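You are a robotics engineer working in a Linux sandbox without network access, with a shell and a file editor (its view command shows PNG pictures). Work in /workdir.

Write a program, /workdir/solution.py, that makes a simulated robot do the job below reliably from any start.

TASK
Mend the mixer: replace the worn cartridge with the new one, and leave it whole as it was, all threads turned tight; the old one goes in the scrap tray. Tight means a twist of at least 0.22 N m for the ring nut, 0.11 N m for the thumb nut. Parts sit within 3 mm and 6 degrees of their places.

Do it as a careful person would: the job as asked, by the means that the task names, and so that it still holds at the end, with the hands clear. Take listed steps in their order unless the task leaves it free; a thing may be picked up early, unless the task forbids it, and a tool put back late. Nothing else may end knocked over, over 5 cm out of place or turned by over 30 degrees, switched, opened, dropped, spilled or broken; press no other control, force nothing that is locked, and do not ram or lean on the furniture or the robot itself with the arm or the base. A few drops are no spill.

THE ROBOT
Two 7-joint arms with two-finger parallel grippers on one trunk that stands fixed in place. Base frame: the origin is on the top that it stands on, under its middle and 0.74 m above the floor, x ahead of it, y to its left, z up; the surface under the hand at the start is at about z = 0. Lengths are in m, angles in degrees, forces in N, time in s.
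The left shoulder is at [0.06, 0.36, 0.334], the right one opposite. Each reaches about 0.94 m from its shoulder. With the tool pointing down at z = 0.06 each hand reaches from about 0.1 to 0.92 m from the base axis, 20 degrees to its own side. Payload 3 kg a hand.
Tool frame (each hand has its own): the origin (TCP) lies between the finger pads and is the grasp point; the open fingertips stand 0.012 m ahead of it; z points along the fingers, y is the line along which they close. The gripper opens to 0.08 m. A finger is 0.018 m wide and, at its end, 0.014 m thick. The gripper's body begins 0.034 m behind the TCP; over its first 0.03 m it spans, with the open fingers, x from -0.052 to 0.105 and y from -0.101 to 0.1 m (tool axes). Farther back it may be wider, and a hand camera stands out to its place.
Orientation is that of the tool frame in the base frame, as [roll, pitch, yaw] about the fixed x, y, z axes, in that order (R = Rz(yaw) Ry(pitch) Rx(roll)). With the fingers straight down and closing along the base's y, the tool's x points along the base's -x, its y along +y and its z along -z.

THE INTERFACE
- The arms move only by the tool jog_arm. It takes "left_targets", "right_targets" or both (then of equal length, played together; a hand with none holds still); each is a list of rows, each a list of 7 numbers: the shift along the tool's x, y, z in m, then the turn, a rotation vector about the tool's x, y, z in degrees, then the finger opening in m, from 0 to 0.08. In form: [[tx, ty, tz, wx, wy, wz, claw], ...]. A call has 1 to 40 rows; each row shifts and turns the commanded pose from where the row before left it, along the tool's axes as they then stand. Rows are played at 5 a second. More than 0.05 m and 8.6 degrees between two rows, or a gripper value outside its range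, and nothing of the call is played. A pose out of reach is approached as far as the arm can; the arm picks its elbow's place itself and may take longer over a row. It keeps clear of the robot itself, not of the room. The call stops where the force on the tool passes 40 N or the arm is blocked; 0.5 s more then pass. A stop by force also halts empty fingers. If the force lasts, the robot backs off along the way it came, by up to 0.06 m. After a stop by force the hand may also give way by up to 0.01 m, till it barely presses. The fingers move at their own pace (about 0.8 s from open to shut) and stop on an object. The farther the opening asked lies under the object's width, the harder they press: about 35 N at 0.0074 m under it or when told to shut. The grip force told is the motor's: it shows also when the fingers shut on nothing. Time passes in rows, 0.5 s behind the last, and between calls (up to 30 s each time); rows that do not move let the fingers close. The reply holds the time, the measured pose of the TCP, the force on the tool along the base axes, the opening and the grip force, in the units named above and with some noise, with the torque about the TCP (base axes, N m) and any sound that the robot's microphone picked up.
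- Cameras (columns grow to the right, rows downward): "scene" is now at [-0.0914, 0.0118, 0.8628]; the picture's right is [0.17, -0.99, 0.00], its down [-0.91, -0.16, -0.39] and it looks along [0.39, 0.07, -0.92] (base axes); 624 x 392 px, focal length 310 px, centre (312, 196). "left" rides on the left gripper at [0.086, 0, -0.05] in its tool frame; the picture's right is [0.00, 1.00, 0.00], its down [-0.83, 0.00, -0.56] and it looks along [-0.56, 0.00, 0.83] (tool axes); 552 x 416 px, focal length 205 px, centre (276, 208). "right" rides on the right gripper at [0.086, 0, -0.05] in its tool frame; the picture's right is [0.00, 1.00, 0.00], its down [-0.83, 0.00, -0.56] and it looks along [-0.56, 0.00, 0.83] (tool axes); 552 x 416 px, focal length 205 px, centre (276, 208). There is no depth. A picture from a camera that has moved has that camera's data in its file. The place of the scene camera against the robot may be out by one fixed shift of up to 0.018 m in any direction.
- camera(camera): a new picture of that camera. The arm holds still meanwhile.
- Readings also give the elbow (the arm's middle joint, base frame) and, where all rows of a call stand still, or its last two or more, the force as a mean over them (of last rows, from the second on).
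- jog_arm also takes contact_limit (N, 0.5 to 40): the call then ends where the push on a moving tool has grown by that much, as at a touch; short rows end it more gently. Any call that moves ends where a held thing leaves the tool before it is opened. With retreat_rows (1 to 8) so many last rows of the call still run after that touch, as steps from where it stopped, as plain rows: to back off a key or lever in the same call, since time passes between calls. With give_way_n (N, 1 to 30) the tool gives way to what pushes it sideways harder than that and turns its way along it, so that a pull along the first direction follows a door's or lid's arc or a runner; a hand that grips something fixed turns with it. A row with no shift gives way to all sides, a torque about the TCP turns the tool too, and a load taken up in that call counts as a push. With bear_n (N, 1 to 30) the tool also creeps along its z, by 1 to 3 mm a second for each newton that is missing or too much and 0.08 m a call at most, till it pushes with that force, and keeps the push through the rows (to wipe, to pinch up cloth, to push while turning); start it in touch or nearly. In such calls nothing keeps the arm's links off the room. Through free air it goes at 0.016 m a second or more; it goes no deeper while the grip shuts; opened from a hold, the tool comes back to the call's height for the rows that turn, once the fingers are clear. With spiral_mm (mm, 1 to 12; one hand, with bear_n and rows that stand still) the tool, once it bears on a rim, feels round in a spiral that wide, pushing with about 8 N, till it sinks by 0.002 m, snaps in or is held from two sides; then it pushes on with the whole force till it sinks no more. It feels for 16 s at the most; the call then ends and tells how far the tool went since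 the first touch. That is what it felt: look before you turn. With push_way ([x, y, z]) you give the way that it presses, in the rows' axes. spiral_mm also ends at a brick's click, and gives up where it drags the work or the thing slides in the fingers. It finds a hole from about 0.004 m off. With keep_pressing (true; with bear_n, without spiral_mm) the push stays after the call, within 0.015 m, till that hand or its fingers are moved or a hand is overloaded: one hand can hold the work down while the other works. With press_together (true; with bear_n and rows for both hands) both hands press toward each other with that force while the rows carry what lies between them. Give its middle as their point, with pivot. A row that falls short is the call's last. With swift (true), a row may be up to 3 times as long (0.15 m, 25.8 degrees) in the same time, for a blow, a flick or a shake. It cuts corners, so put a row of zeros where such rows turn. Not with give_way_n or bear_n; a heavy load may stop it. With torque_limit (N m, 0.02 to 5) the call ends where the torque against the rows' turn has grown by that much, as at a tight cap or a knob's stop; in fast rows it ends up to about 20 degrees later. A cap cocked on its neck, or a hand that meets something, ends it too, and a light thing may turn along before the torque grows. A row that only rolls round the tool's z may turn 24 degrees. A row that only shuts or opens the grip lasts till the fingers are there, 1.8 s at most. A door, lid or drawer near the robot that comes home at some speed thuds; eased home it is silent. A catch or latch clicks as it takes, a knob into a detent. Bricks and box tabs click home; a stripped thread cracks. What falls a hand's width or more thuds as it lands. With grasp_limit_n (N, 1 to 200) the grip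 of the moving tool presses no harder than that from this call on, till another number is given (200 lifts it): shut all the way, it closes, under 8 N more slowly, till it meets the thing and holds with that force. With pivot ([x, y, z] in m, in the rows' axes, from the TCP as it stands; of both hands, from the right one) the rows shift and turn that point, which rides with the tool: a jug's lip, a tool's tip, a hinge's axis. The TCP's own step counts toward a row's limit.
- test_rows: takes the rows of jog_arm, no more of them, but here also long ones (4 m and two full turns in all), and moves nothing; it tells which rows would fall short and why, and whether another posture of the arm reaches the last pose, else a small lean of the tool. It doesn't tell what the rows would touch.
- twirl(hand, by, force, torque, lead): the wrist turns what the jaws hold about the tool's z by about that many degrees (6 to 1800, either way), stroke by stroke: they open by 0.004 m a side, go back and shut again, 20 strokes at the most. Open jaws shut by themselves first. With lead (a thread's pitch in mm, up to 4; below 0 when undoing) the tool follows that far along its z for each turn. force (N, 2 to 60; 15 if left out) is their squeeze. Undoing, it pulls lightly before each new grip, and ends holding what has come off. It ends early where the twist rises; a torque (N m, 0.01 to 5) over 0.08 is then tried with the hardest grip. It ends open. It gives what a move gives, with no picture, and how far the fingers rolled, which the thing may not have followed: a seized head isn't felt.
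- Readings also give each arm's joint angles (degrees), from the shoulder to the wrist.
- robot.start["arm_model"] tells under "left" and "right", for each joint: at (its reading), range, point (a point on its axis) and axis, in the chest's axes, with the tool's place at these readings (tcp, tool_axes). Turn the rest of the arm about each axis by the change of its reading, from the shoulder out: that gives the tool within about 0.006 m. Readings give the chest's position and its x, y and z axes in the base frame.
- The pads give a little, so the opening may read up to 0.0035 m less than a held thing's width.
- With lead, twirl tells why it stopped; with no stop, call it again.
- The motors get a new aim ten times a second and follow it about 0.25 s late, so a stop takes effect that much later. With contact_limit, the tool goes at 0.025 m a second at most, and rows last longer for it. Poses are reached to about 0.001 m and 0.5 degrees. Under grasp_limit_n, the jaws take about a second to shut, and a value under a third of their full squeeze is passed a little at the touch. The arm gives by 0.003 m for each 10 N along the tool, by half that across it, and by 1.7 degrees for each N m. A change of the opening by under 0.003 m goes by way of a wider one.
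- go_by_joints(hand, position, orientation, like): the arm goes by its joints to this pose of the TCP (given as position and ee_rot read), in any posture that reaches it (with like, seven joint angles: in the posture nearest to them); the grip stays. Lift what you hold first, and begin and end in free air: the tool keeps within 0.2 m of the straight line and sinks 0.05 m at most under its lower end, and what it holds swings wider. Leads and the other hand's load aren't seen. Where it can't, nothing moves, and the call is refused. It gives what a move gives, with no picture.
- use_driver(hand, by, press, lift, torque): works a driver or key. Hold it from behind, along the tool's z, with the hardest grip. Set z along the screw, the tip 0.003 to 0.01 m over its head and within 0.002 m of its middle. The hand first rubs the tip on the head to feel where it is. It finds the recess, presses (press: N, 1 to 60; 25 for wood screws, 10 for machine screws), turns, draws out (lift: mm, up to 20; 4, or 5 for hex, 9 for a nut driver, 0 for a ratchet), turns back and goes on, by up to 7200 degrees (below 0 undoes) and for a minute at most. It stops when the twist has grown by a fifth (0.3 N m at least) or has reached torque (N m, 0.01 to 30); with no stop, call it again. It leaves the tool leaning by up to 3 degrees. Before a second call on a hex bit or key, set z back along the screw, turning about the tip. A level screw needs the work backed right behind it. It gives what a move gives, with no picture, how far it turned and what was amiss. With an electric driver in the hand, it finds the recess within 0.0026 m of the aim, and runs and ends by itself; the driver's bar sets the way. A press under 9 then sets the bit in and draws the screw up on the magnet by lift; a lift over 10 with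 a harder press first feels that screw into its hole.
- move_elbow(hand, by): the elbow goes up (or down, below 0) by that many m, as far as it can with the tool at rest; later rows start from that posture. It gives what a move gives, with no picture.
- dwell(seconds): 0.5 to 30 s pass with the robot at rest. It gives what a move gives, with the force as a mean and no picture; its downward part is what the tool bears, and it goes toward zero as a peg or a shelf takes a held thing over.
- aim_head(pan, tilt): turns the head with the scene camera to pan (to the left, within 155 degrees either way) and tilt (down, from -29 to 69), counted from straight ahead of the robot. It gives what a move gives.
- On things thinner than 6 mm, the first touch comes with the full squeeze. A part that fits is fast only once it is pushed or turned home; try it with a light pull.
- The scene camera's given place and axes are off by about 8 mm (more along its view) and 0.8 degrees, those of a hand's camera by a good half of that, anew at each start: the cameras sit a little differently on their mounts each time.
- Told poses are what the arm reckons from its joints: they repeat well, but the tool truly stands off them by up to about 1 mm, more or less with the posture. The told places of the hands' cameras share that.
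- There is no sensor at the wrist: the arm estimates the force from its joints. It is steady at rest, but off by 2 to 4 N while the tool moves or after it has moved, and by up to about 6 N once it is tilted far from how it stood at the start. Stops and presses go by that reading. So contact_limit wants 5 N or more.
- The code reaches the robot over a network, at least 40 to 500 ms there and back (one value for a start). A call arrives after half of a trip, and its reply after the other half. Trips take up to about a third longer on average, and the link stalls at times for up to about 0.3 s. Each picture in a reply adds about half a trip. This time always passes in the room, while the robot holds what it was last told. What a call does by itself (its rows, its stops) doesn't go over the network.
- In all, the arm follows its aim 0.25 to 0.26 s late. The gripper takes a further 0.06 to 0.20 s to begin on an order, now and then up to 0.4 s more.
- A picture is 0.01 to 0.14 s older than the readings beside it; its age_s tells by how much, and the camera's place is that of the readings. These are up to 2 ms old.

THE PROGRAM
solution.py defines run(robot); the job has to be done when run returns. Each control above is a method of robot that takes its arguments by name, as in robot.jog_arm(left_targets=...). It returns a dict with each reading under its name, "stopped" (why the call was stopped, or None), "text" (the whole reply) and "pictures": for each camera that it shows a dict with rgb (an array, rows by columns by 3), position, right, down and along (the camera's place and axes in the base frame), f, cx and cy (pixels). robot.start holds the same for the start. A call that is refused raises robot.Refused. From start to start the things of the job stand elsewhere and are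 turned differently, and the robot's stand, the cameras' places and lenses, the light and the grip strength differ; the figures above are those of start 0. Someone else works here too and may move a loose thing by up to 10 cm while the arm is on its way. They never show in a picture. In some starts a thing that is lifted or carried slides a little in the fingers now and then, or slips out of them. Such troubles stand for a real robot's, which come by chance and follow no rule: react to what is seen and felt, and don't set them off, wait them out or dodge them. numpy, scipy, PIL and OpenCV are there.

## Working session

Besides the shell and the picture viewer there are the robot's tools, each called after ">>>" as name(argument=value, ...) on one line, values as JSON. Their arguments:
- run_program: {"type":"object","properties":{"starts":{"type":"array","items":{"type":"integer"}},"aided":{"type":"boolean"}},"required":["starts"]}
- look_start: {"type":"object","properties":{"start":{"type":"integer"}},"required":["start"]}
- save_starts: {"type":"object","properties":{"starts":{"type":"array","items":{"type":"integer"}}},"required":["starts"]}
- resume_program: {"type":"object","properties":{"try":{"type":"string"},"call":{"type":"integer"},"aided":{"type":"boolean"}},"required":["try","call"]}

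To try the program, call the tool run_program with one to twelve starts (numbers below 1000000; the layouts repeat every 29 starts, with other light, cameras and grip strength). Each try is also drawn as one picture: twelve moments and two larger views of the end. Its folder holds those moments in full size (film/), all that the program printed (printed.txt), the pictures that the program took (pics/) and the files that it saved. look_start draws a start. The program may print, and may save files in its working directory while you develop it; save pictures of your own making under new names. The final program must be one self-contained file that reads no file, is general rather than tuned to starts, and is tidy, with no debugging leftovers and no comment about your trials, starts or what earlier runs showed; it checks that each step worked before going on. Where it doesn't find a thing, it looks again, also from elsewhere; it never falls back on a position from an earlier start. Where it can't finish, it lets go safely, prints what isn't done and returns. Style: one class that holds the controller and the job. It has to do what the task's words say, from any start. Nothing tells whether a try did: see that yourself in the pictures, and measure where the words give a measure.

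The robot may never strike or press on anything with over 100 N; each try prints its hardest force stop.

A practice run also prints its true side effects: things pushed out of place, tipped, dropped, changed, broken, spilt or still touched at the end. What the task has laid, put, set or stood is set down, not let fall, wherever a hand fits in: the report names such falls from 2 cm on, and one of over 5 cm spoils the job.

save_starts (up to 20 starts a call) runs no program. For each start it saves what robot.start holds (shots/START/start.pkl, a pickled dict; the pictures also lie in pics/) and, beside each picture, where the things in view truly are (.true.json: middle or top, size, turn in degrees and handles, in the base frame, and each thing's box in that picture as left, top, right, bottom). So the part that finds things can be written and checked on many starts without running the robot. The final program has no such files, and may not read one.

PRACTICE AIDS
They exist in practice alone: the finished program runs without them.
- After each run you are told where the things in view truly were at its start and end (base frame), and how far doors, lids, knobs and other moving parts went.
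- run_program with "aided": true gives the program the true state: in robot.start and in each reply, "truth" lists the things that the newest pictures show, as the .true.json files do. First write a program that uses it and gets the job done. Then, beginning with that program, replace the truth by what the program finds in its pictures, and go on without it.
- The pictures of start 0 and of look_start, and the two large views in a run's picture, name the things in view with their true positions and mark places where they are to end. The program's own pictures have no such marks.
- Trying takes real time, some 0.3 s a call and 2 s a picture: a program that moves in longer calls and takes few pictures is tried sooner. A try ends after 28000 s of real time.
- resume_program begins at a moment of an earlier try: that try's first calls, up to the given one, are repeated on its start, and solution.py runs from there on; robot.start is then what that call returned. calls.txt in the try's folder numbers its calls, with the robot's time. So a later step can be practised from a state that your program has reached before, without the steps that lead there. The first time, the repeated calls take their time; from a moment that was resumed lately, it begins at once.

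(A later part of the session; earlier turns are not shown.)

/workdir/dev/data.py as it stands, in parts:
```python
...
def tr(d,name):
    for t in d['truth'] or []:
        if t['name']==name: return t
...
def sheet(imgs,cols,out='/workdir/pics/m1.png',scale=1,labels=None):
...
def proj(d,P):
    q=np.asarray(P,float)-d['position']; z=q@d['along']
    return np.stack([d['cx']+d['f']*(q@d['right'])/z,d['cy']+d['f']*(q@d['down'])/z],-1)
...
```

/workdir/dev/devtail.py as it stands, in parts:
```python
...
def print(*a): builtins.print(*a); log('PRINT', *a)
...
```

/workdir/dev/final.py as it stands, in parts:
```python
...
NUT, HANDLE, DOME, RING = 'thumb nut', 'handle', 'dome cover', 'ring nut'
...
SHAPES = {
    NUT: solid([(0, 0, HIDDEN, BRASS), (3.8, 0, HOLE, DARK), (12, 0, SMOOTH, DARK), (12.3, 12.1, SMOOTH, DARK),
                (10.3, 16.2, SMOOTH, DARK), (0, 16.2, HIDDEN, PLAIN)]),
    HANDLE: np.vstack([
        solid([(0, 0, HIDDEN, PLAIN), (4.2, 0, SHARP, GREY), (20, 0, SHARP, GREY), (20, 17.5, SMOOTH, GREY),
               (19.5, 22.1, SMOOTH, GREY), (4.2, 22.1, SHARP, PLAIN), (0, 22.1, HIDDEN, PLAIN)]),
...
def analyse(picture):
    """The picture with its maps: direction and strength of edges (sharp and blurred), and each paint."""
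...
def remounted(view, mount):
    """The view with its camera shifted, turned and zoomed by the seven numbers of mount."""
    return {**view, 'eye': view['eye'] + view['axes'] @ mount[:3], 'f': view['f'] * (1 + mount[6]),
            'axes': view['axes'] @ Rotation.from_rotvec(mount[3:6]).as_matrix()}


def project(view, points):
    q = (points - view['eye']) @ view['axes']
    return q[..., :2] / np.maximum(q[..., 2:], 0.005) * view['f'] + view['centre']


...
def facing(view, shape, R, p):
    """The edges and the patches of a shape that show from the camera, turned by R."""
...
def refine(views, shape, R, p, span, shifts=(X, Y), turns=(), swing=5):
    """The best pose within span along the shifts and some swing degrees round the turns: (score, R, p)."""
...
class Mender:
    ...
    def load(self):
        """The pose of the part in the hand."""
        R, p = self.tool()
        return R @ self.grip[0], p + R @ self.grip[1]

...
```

View /workdir/pics/m1.png

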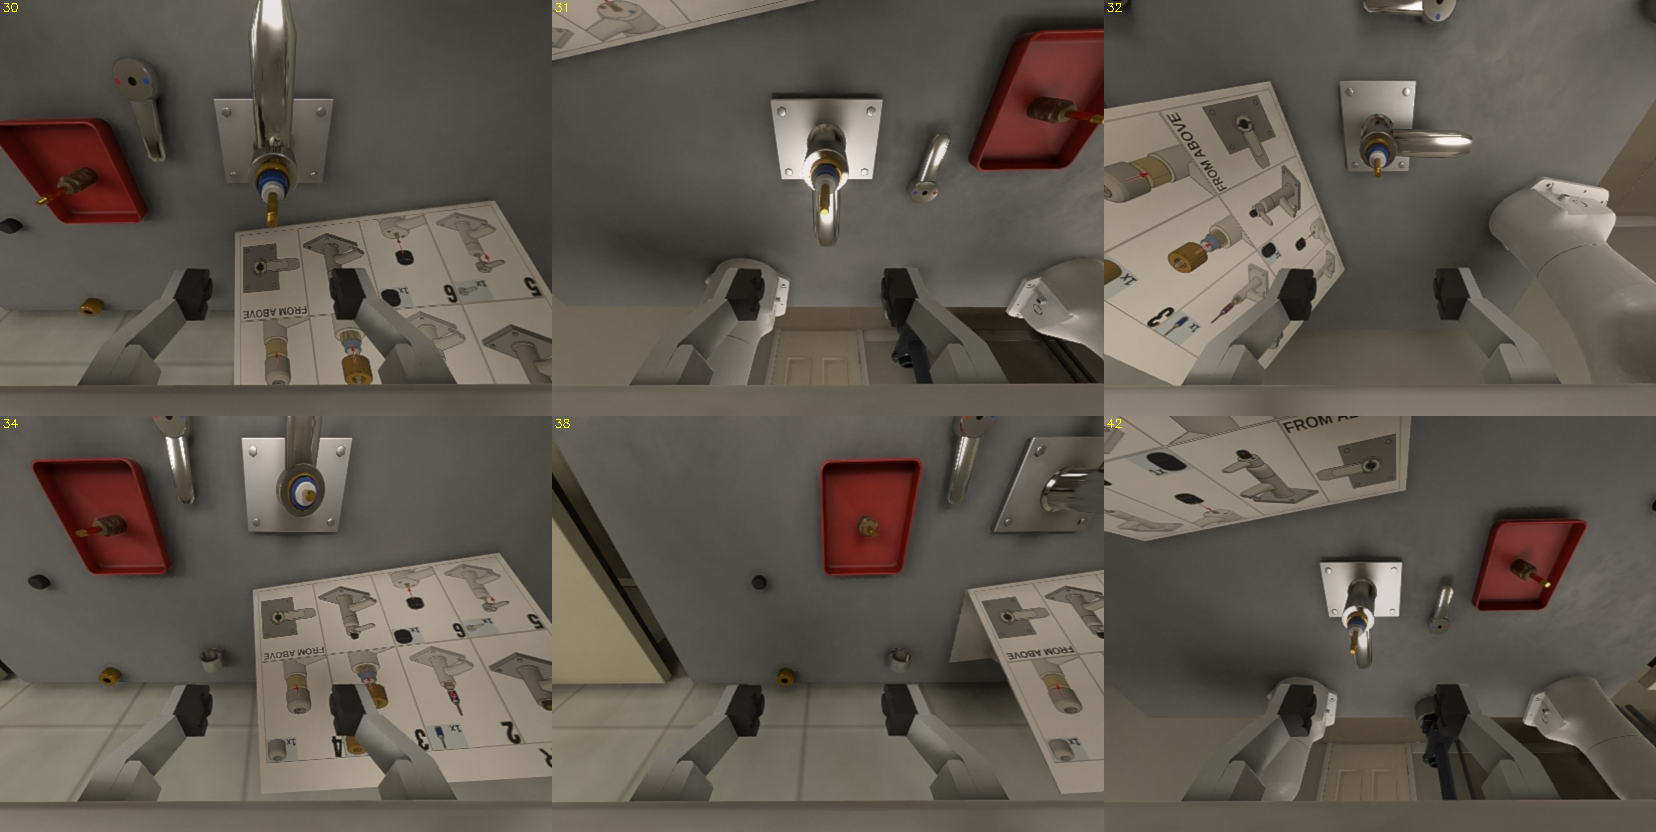

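View /workdir/runs/036_start23/film.png

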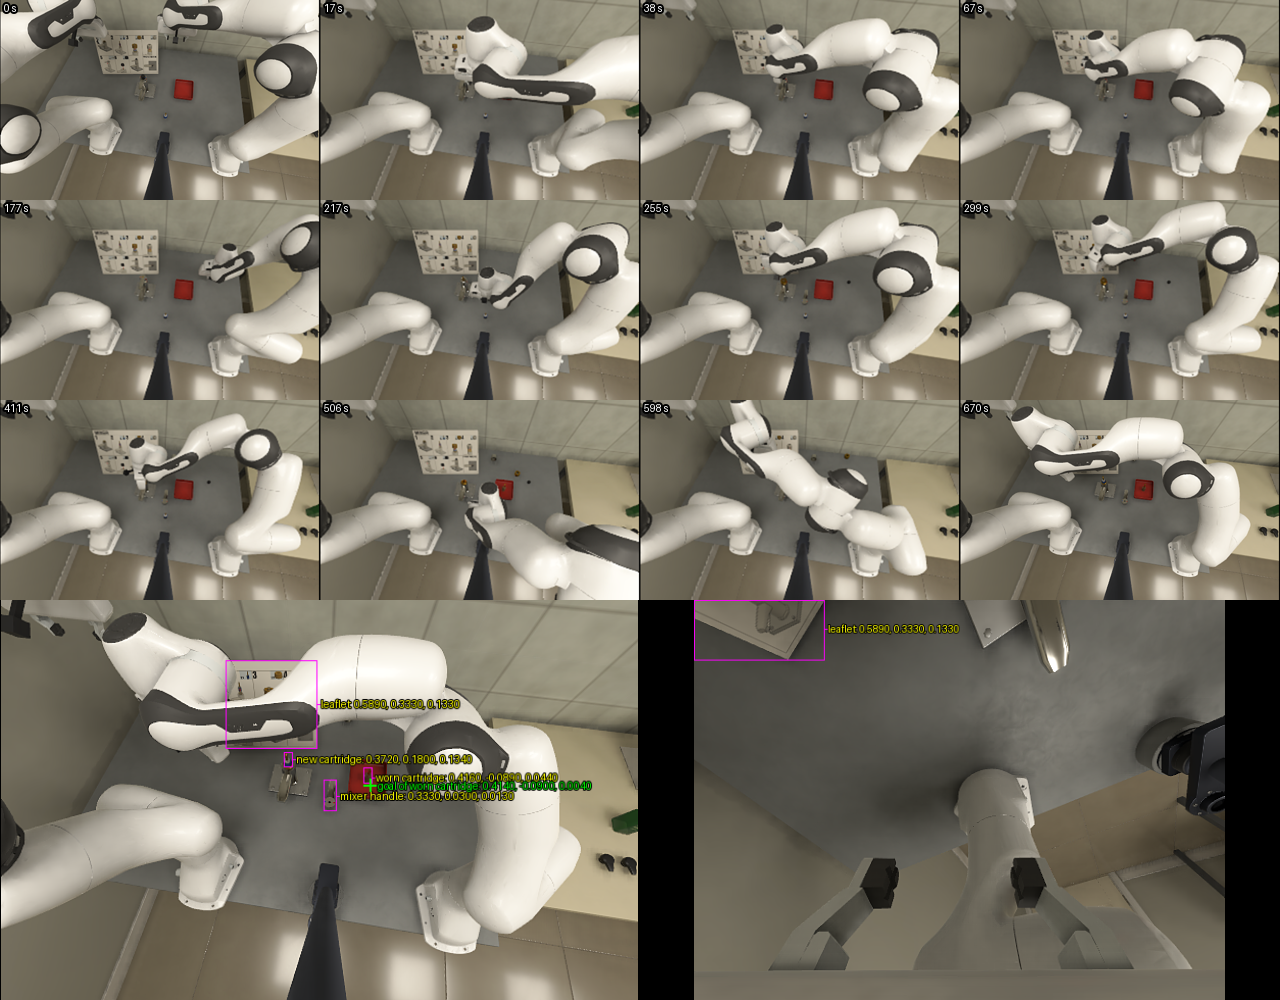

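```bash
cd /workdir/dev; cat ov.py | head -30; cat > t_tmp.py <<'E'
from data import *
from final import *
import final
def draw(d,view,name,R,p,col=(0,255,0)):
    im=d['rgb']; e=facing(view,SHAPES[name],R,p)[0]
    for u,v in project(view,e[:,:3]+p): 
        if 0<=u<552 and 0<=v<416: im[int(v),int(u)]=col
ims=[]
st=load(glob.glob('/workdir/runs/036_start23/v019*')[0])['state']
for n in (17,18):
    d=load(glob.glob(f'/workdir/runs/036_start23/v{n:03d}*')[0]); v=remounted(analyse(d),st['mount'])
    R,p=st['things'][DOME]; print(refine([v],SHAPES[DOME],R,p,0.001)[0]); draw(d,v,DOME,R,p); u,w=project(v,p); ims.append(cv2.getRectSubPix(d['rgb'],(200,200),(u,w)))
d=load(glob.glob(f'/workdir/runs/036_start23/v038*')[0]); u,w=proj(d,tr(d,'dome cover')['centre']); ims.append(cv2.getRectSubPix(d['rgb'],(200,200),(u,w)))
sheet(ims,3,scale=2.5)
E
python t_tmp.py; awk '/^remove worn/,/^install new/' ../runs/036_start6/log.txt | grep -v "refresh view -> False" | cut -c1-220 | head -50
```

```text
from see import *
def overlay(rgb, view, shape, R, p, w=130, k=3, h=None):
    h = h or w
    E, Pa = facing(view, shape, R, p)
    uv = project(view, p + E[:, :3])
    c = np.clip(((uv.min(0) + uv.max(0)) / 2).round(), 0, [551, 415])
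    im = cv2.resize(cv2.getRectSubPix(rgb, (w + 1, h + 1), tuple(map(float, c))), None, fx=k, fy=k, interpolation=cv2.INTER_CUBIC)
    im = np.clip(im * (110 / np.median(rgb)), 0, 255).astype(np.uint8)
    for u in (uv - c + [w / 2 + 0.5, h / 2 + 0.5]) * k - 0.5:
        if np.abs(u).max() < 5000: cv2.circle(im, tuple(int(round(x)) for x in u), 1 if k > 2 else 0, (0, 255, 0), -1)
    return im[::-1, ::-1].copy()
0.46832291388291264
0.3142278934525374
remove worn cartridge t=379.4
  locate scrap tray t=379.4
    picture 17 at [ 0.326 -0.089  0.221 89.999 -0.3  ]
        refine (0.34 lean 0 [ 0.2516 -0.1711  0.    ]) moved [ 1.8 -4.8  0. ] turn -0.5
    = recheck scrap tray view -> False ERR [-1.2  1.7 10.2] tilt None/0 cpu 0.0
    = candidates scrap tray view [ 0.2498 -0.1663  0.0192] 0.1600 -> [12: (0.40 lean 0 [ 0.254  -0.1558  0.    ]) (0.40 lean 0 [ 0.2539 -0.1559  0.    ])]  cpu 0.6
    examine scrap tray lean 0 [ 0.254  -0.1558  0.    ] t=385.9
      picture 18 at [ 0.322 -0.084  0.21  90.    -0.3  ]
      picture 19 at [  0.322  -0.085   0.21  209.8     0.   ]
      = candidates scrap tray view [ 0.254  -0.1558  0.0092] 0.0300 -> [12: (0.33 lean 0 [ 0.2539 -0.1547  0.    ]) (0.33 lean 0 [ 0.254  -0.1546  0.    ])]  cpu 0.2
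      = candidates scrap tray view [ 0.254  -0.1558  0.0092] 0.0300 -> [12: (0.67 lean 0 [ 0.2542 -0.1667  0.    ]) (0.66 lean 0 [ 0.2542 -0.1667  0.    ])]  cpu 0.2
      = examine -> True ERR [ 2.1  0.9 10.2] tilt None/0 cpu 1.2
    = locate -> None ERR [ 2.1  0.9 10.2] tilt None/0 cpu 2.0
  take_off worn cartridge t=396.9
    > jog_arm {'contact_limit': 8} t=411.1 [ 0.3712  0.0805  0.1502 -0.0995 -0.3   ] F=[-0.1, -3.7, 1.5] gap=0.034    
    = feel_down 0.1500 8 -> 0.0002  cpu 0.0
    = take_off -> None  cpu 0.0
  set_down t=416.6
    = spots 0 -> [1022: [ 0.2679 -0.1696  0.063  30.     15.    ] [ 0.2556 -0.1523  0.063  30.     15.    ]]  cpu 0.5
    picture 20 at [ 0.268 -0.17   0.108 30.1   14.9  ]
    > jog_arm {'contact_limit': 5} t=427.7 [ 0.2675 -0.1695  0.061  30.     14.8   ] F=[2.8, -0.5, 3.2] gap=0.0071  TRUE rel [ -3.5  -2.5 -16. ] tilt 15 yaw -60.0  stopped in row 8 (right hand): TOUCH
    = feel_down 0.0630 5 0.0100 -> -0.0020  cpu 0.0
    locate worn cartridge t=432.2
      picture 21 at [ 0.336 -0.1    0.22  30.1   -0.4  ]
      = candidates worn cartridge view [ 0.255  -0.1767  0.0505] 0.1600 -> [12: (0.41 lean 0 [ 0.2552 -0.1769  0.004 ]) (0.41 lean 0 [ 0.2553 -0.1769  0.004 ])]  cpu 0.6
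      examine worn cartridge lean 0 [ 0.2552 -0.1769  0.004 ] t=436.5
        picture 22 at [ 0.337 -0.1    0.11  30.001  0.3  ]
        picture 23 at [  0.338  -0.1     0.11  150.3     0.2  ]
        = candidates worn cartridge view [ 0.2552 -0.1769  0.0405] 0.0300 -> [10: (0.08 lean 0 [ 0.2554 -0.1768  0.004 ]) (0.02 lean 90 [ 0.2542 -0.1658  0.0163])]  cpu 0.2
        = candidates worn cartridge view [ 0.2552 -0.1769  0.0405] 0.0300 -> [12: (0.34 lean 0 [ 0.255  -0.1772  0.004 ]) (0.18 lean 90 [ 0.2621 -0.1752  0.0163])]  cpu 0.2
        = examine -> False ERR [ 0.2  0.1 -0.7] tilt 0/0 cpu 2.4
      picture 24 at [  0.337  -0.1     0.24  210.     -0.1  ]
      = candidates worn cartridge view [ 0.255  -0.1767  0.0505] 0.2000 -> [12: (0.26 lean 0 [ 0.2549 -0.1772  0.004 ]) (0.13 lean 90 [ 0.2644 -0.17    0.0163])]  cpu 0.8
      picture 25 at [  0.337  -0.1     0.301 119.8     0.   ]
      = candidates worn cartridge view [ 0.255  -0.1767  0.0505] 0.2800 -> [12: (0.34 lean 0 [ 0.2547 -0.1776  0.004 ]) (0.34 lean 0 [ 0.2548 -0.1776  0.004 ])]  cpu 0.9
      picture 26 at [  0.337  -0.1     0.3   -29.901  -0.2  ]
      = candidates worn cartridge view [ 0.255  -0.1767  0.0505] 0.2800 -> [12: (0.37 lean 0 [ 0.2552 -0.1774  0.004 ]) (0.37 lean 0 [ 0.2552 -0.1774  0.004 ])]  cpu 0.9
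      picture 27 at [ 0.271 -0.044  0.3   30.     0.   ]
      = candidates worn cartridge view [ 0.2  -0.15  0.02] 0.2400 -> [12: (0.41 lean 0 [ 0.2547 -0.1767  0.004 ]) (0.06 lean 90 [ 0.2627 -0.2053  0.0163])]  cpu 0.6
      picture 28 at [ 0.45 -0.15  0.3  30.1  -0.1 ]
      = candidates worn cartridge view [ 0.45 -0.15  0.02] 0.2400 -> [12: (0.02 lean 90 [ 0.6088 -0.0894  0.0123]) (0.02 lean 90 [ 0.6071 -0.1045  0.0123])]  cpu 0.9
      picture 29 at [ 0.38  -0.565  0.3   29.9   -0.1  ]
      = candidates worn cartridge view [ 0.2  -0.45  0.02] 0.2400 -> [12: (0.07 lean 90 [ 0.3266 -0.6155  0.0123]) (0.07 lean 90 [ 0.3265 -0.6155  0.0123])]  cpu 0.6
      picture 30 at [ 0.2   0.15  0.3  30.1   0.  ]
      = candidates worn cartridge view [0.2  0.15 0.02] 0.2400 -> [13: (0.01 lean 11 [0.3625 0.0798 0.1014]) (0.01 lean 90 [0.424  0.1251 0.0123])]  cpu 0.8
      picture 31 at [ 0.45 -0.45  0.3  30.1   0.  ]
      = candidates worn cartridge view [ 0.45 -0.45  0.02] 0.2400 -> [12: (0.06 lean 90 [ 0.4576 -0.6111  0.0123]) (0.06 lean 90 [ 0.4581 -0.6098  0.0123])]  cpu 0.8
      picture 32 at [ 0.45   0.149  0.3   30.     0.2  ]
      = candidates worn cartridge view [0.45 0.15 0.02] 0.2400 -> [13: (0.20 lean 3 [0.3742 0.0822 0.1053]) (0.02 lean 90 [0.4158 0.1036 0.0123])]  cpu 0.9
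      examine worn cartridge lean 3 [0.3742 0.0822 0.1053] t=512.3
```

View /workdir/pics/m1.png

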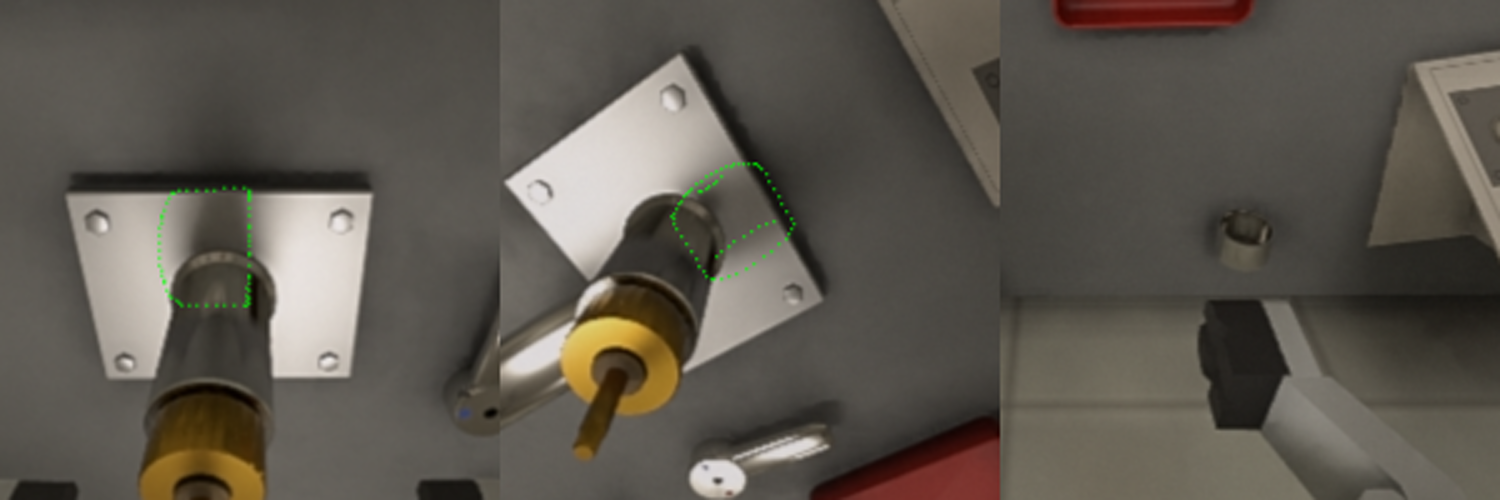

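```bash
cd /workdir/dev; ls; cat build.sh; cat see.py
```

```text
b2.py
base.py
build.sh
cal.pkl
cal0.py
cal_new.pkl
cal_old.pkl
data.py
devtail.py
final.py
g1.py
geo.py
geo2.py
geo3.py
job1.py
job2.py
job3.py
ov.py
p1.py
p2.py
ref.pkl
rep.sh
res.py
see.py
t_cal.py
t_cal2.py
t_hand.py
t_hand2.py
t_mix.py
t_mix2.py
t_part.py
t_rest.py
t_seat.py
t_tmp.py
v1.py
vis.py
x1.py
#!/bin/bash
cd /workdir/dev; cat see.py job1.py job2.py job3.py > final.py
if [ "$1" = final ]; then cp final.py ../solution.py; else cat final.py devtail.py $1 > ../solution.py; fi
python -c "import ast;ast.parse(open('/workdir/solution.py').read())"; wc -l final.py
import itertools

import cv2
import numpy as np
from scipy.optimize import least_squares
from scipy.spatial.transform import Rotation

X, Y, Z = LEVEL = np.eye(3)

# A shape is an array of small pieces: point, tangent, the normals of the faces on both sides, kind.
# A piece is an edge (SMOOTH shows only against the background, SHARP always) or a patch of paint.
HIDDEN, SMOOTH, SHARP, HOLE, PLAIN, DARK, RED, BLUE, BRASS, RUST, WHITE, GREY = range(-1, 11)
PAINTS = {  # bounds on log brightness, log red/green and log blue/green, less the picture's median
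    DARK: ([-9, -0.15, -0.15], [-0.3, 0.12, 0.15]),
    RED: ([-9, 0.4, -0.25], [9, 9, 9]),
    BLUE: ([-9, -9, 0.12], [9, -0.02, 9]),
    BRASS: ([-9, 0.05, -9], [9, 9, -0.38]),
    RUST: ([-9, 0.07, -0.45], [9, 0.6, -0.1]),
    WHITE: ([0.1, -0.15, -0.2], [9, 0.15, 0.15]),
    GREY: ([-0.75, -0.15, -0.25], [9, 0.15, 0.12]),
}


def unit(vectors):
    return vectors / (np.linalg.norm(vectors, axis=-1, keepdims=True) + 1e-12)


def spin(axis, degrees):
    return Rotation.from_rotvec(np.multiply(axis, degrees), degrees=True).as_matrix()


def solid(profile, aspect=1.0, power=2, n=32, pitch=4):
    """The shape that a profile sweeps; its rows are (radius, height, edge, paint above) in mm."""
    rows = [profile[0]]
    for a, b in zip(profile, profile[1:]):
        k = int(np.hypot(b[0] - a[0], b[1] - a[1]) / pitch) + 1
        rows += [(*q, HIDDEN, a[3]) for q in np.linspace(a[:2], b[:2], k + 1)[1:-1]] + [b]
    r, z, edge, paint = np.array(rows, float).T
    t = np.arange(n) * 2 * np.pi / n
    outline = np.c_[np.cos(t), np.sin(t)]
    outline *= [1, aspect] / np.linalg.norm(outline, power, axis=1)[:, None]
    v = np.dstack([r[:, None, None] * outline, np.tile(z[:, None], n)]) / 1000
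    w = np.roll(v, -1, 1)
    face = unit(np.cross(w[1:] - v[:-1], v[1:] - w[:-1]))
    groups = [((v + w)[1:-1] / 2, (w - v)[1:-1], face[:-1], face[1:], edge[1:-1]),
              ((v[1:] + v[:-1]) / 2, v[1:] - v[:-1], face, np.roll(face, 1, 1),
               np.where(np.diff(z) > 0, SMOOTH, HIDDEN)),
              (((v + w)[1:] + (v + w)[:-1]) / 4, 0 * face, face, face, paint[:-1])]
    return np.vstack([np.dstack([*g[:4], np.tile(g[4][:, None], n)])[g[4] != HIDDEN].reshape(-1, 13) for g in groups])


def moved(shape, R=LEVEL, p=(0, 0, 0)):
    out = np.c_[(shape[:, :12].reshape(-1, 3) @ R.T).reshape(-1, 12), shape[:, 12]]
    out[:, :3] += p
    return out


def cartridge(body, plastic):
    return solid([(0, 0, HIDDEN, plastic), (12.3, 0, SHARP, plastic), (12.3, 5.4, SHARP, body), (12.3, 32.1, SHARP, body),
                  (9.3, 32.1, HIDDEN, plastic), (9.3, 40.8, SHARP, PLAIN), (3.7, 40.8, HIDDEN, BRASS),
                  (3.7, 68.6, SMOOTH, BRASS), (2.8, 78.6, SMOOTH, PLAIN), (0, 78.6, HIDDEN, PLAIN)], n=24)


def blade(width, thickness, length, height, slope):
    """The lever or the spout: a flat bar that rises along -x."""
    r = thickness / 2
    bar = solid([(r, 19, HIDDEN, GREY), (0.93 * r, 0.88 * length, SMOOTH, GREY), (0.55 * r, length, SMOOTH, PLAIN),
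                 (0, length, HIDDEN, PLAIN)], width / thickness, 3, n=24)
    return moved(bar, spin(Y, slope - 90), height / 1000 * Z)


def dot(y, paint):
    return moved(solid([(4, 22.1, HIDDEN, PLAIN), (2.9, 22.1, HOLE, paint), (0, 22.1, HIDDEN, PLAIN)], n=12), p=y * Y)


NUT, HANDLE, DOME, RING = 'thumb nut', 'handle', 'dome cover', 'ring nut'
WORN, NEW, TRAY, LEAFLET = 'worn cartridge', 'new cartridge', 'scrap tray', 'leaflet'
PLATE, BODY, SPOUT = 'plate', 'body', 'spout'
SHAPES = {
    NUT: solid([(0, 0, HIDDEN, BRASS), (3.8, 0, HOLE, DARK), (12, 0, SMOOTH, DARK), (12.3, 12.1, SMOOTH, DARK),
                (10.3, 16.2, SMOOTH, DARK), (0, 16.2, HIDDEN, PLAIN)]),
    HANDLE: np.vstack([
        solid([(0, 0, HIDDEN, PLAIN), (4.2, 0, SHARP, GREY), (20, 0, SHARP, GREY), (20, 17.5, SMOOTH, GREY),
               (19.5, 22.1, SMOOTH, GREY), (4.2, 22.1, SHARP, PLAIN), (0, 22.1, HIDDEN, PLAIN)]),
        dot(0.0152, RED), dot(-0.0152, BLUE), blade(24.9, 12.2, 88, 13.6, 5)]),
    DOME: solid([(0, 1.2, HIDDEN, PLAIN), (21.2, 1.2, HOLE, GREY), (24.2, 0, SHARP, GREY), (23.7, 27.3, SMOOTH, GREY),
                 (22.1, 31, SMOOTH, GREY), (14.8, 34.7, SMOOTH, GREY), (10.6, 35.2, HOLE, PLAIN), (0, 35.2, HIDDEN, PLAIN)]),
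    RING: solid([(0, 1.2, HIDDEN, PLAIN), (16.4, 1.2, HOLE, BRASS), (20.2, 0, SHARP, BRASS), (20.3, 23.7, SMOOTH, BRASS),
                 (19.9, 24.2, SHARP, BRASS), (9.5, 24.2, HOLE, PLAIN), (0, 24.2, HIDDEN, PLAIN)]),
    WORN: cartridge(RUST, RUST),
    NEW: cartridge(BLUE, PLAIN),
    PLATE: solid([(0, 0, HIDDEN, PLAIN), (54.6, 0, SMOOTH, PLAIN), (54.6, 12.3, SHARP, PLAIN), (0, 12.3, HIDDEN, PLAIN)],
                 1.28, 60, n=96),
    BODY: solid([(27, 12, HIDDEN, PLAIN), (23, 22, HIDDEN, PLAIN), (23, 105, HIDDEN, PLAIN), (16, 105, HIDDEN, PLAIN),
                 (16, 117, HIDDEN, PLAIN), (0, 117, HIDDEN, PLAIN)]),
    SPOUT: blade(32, 12, 123, 70.3, 8),
    TRAY: solid([(0, 0, HIDDEN, PLAIN), (61, 0, SMOOTH, RED), (64.3, 28.5, SMOOTH, RED), (60, 28.5, HIDDEN, RED),
                 (58, 4, HIDDEN, RED), (0, 4, HIDDEN, PLAIN)], 1.155, 16, n=64, pitch=12),
    LEAFLET: moved(solid([(0, 0, HIDDEN, PLAIN), (151, 0, SMOOTH, PLAIN), (151, 1, SHARP, WHITE), (0, 1, HIDDEN, PLAIN)],
                         1.39, 60, n=128, pitch=20), spin(Y, -62.3), [-0.0225, 0, 0.136]),
}


def analyse(picture):
    """The picture with its maps: direction and strength of edges (sharp and blurred), and each paint."""
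    rgb = picture['rgb'].astype(np.float32)
    root = cv2.GaussianBlur(2 * np.sqrt(rgb / np.median(rgb) + 0.02), (0, 0), 0.8)
    gx, gy = (cv2.Sobel(root, -1, *d, scale=1 / 8) for d in ((1, 0), (0, 1)))
    xx, yy, xy = (gx * gx).mean(2), (gy * gy).mean(2), (gx * gy).mean(2)
    edges = np.dstack([xx - yy, 2 * xy]) / (cv2.dilate(xx + yy, np.ones((3, 3))) + 0.02 ** 2)[..., None]
    log = np.log(cv2.GaussianBlur(rgb, (0, 0), 0.7) + 10)
    colour = np.dstack([log.mean(2), log[..., 0] - log[..., 1], log[..., 2] - log[..., 1]])
    colour -= np.median(colour[::4, ::4], (0, 1))
    paints = {paint: np.clip(np.minimum(colour - low, high - colour).min(2) / 0.1 + 0.5, 0, 1).astype(np.float32)
              for paint, (low, high) in PAINTS.items()}
    return {'edges': edges, 'blurred': cv2.GaussianBlur(edges, (0, 0), 1.5), 'paints': paints,
            'eye': np.array(picture['position']), 'axes': np.array([picture[k] for k in ('right', 'down', 'along')]).T,
            'f': picture['f'], 'centre': np.array([picture['cx'], picture['cy']])}


def remounted(view, mount):
    """The view with its camera shifted, turned and zoomed by the seven numbers of mount."""
    return {**view, 'eye': view['eye'] + view['axes'] @ mount[:3], 'f': view['f'] * (1 + mount[6]),
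            'axes': view['axes'] @ Rotation.from_rotvec(mount[3:6]).as_matrix()}


def project(view, points):
    q = (points - view['eye']) @ view['axes']
    return q[..., :2] / np.maximum(q[..., 2:], 0.005) * view['f'] + view['centre']


def shows(view, point, share=0.9):
    """Whether the point lies within that share of the picture."""
    return np.abs(project(view, point) / view['centre'] - 1).max() < share


def sample(image, pixels):
    return cv2.remap(image, pixels.astype(np.float32), None, cv2.INTER_LINEAR)


def facing(view, shape, R, p):
    """The edges and the patches of a shape that show from the camera, turned by R."""
    ray = unit((view['eye'] - p) @ R - shape[:, :3])
    a, b = (np.einsum('ij,ij->i', shape[:, i:i + 3], ray) for i in (6, 9))
    kind = shape[:, 12]
    edges = np.where(kind == HOLE, a > 0.25, (a * b < 0) | (a > 0) & (kind == SHARP))
    return moved(shape[edges], R), moved(shape[(a > 0) & (kind > PLAIN)], R)


def edge_fit(view, edges, places, layer='edges', sectors=6):
    """How well the picture's edges run along the shape's on all its sides, for each place."""
    a, b = (project(view, places.mean(0) + edges[:, :3] + half * edges[:, 3:6]) for half in (-0.5, 0.5))
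    tx, ty = unit(b - a).T
    m = sample(view[layer], project(view, places[:, None] + edges[:, :3]))
    along = np.maximum(m[..., 0] * (ty * ty - tx * tx) - m[..., 1] * 2 * tx * ty, -0.1)
    weight = np.linalg.norm(b - a, axis=1) * np.where(edges[:, 12] == HOLE, 2, 1) + 1e-9
    order = np.argsort(np.arctan2(*(a - a.mean(0)).T))
    share = weight[order] * sectors / weight.sum()
    members = (np.cumsum(share) - share / 2).astype(int)[:, None] == np.arange(sectors)
    sides = along[:, order] @ (members * share[:, None])
    return np.sqrt(np.maximum(sides, 0) + 0.02).mean(1) ** 2 - 0.02


def paint_fit(view, patches, places):
    """The share of the shape's patches that show their paint, for each place."""
    patches = patches[::len(patches) // 40 + 1 | 1]
    pixels = project(view, places[:, None] + patches[:, :3])
    hits = [sample(view['paints'][paint], pixels[:, patches[:, 12] == paint]) for paint in np.unique(patches[:, 12])]
    return np.hstack(hits).mean(1) if hits else np.ones(len(places))


def refine(views, shape, R, p, span, shifts=(X, Y), turns=(), swing=5):
    """The best pose within span along the shifts and some swing degrees round the turns: (score, R, p)."""
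    middle = shape[:, :3].mean(0)
    pixel = min(np.linalg.norm(p + R @ middle - view['eye']) / view['f'] for view in views)
    count = int(np.clip(span / pixel, 3, 30))
    for _ in range(7):
        steps = np.linspace(-span, span, 2 * count + 1)
        grid = np.array(list(itertools.product(steps, repeat=len(shifts)))) @ np.array(shifts)
        turned = [R] + [spin(axis, angle) @ R for axis in turns for angle in (-swing, swing)]
        poses = [(T, p + (R - T) @ middle) for T in turned]
        fits = [sum(edge_fit(view, facing(view, shape, T, q)[0], q + grid) for view in views) for T, q in poses]
        best = int(np.argmax([fit.max() for fit in fits]))
        R, p = poses[best][0], poses[best][1] + grid[fits[best].argmax()]
        span, count, swing = 0.6 * min(span, 3.3 * pixel), 2, 0.6 * swing
    paint = np.mean([paint_fit(view, facing(view, shape, R, p)[1], p[None]) for view in views])
    return fits[best].max() / len(views) * paint, R, p


def masked(view, solids, outlines):
    """The view without the edges of known things: all within the hull of solids, the hull alone of outlines."""
    keep = np.ones(view['edges'].shape[:2], np.uint8)
    for number, points in enumerate(solids + outlines):
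        points = points[(points - view['eye']) @ view['axes'][:, 2] > 0.02]
        if len(points):
            hull = cv2.convexHull(project(view, points).round().astype(np.int32))
            cv2.polylines(keep, [hull], True, 0, 5)
            if number < len(solids):
                cv2.fillConvexPoly(keep, hull, 0)
    edges = view['edges'] * keep[..., None]
    return {**view, 'edges': edges, 'blurred': cv2.GaussianBlur(edges, (0, 0), 1.5)}


def sweep(view, shape, R, places):
    """The best of the places for the shape turned by R: (rough score, R, p)."""
    edges, patches = facing(view, shape, R, places[len(places) // 2])
    paint = paint_fit(view, patches, places)
    likely = paint > 0.3
    if not likely.any():
        return 0, R, places[0]
    fit = edge_fit(view, edges[::len(edges) // 100 + 1], places[likely], 'blurred') * paint[likely]
    return fit.max(), R, places[likely][fit.argmax()]


def ranked(hits):
    return sorted(hits, key=lambda hit: -hit[0])


def search(view, shape, rests, centre, reach, floor, keep=8, tile=0.08):
    """Poses of the shape within reach of centre, turned like one of rests and lying on floor(places): best first."""
    found = []
    count = int(np.ceil(2 * reach / tile))
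    half = reach / count
    offsets = [-np.r_[R[:2] @ shape[:, :3].mean(0), (shape[:, :3] @ R[2]).min()] for R in rests]
    for shift in itertools.product(np.linspace(half - reach, reach - half, count), repeat=2):
        middle = np.r_[centre[:2] + shift, 0]
        middle[2] = np.nan_to_num(floor(middle[None])[0])
        step = 2.5 * np.linalg.norm(middle - view['eye']) / view['f']
        steps = np.linspace(-half, half, int(2 * half / step) + 2)
        grid = middle + np.array(list(itertools.product(steps, steps, [0])))
        grid[:, 2] = floor(grid)
        grid = grid[np.isfinite(grid[:, 2])]
        if len(grid) and shows(view, middle, 1.25):
            found += [(*sweep(view, shape, R, grid + offset), step) for R, offset in zip(rests, offsets)]
    return ranked(refine([view], shape, R, p, step, turns=[Z] * (len(rests) > 2))
                  for score, R, p, step in ranked(found)[:keep] if score > 0)
```

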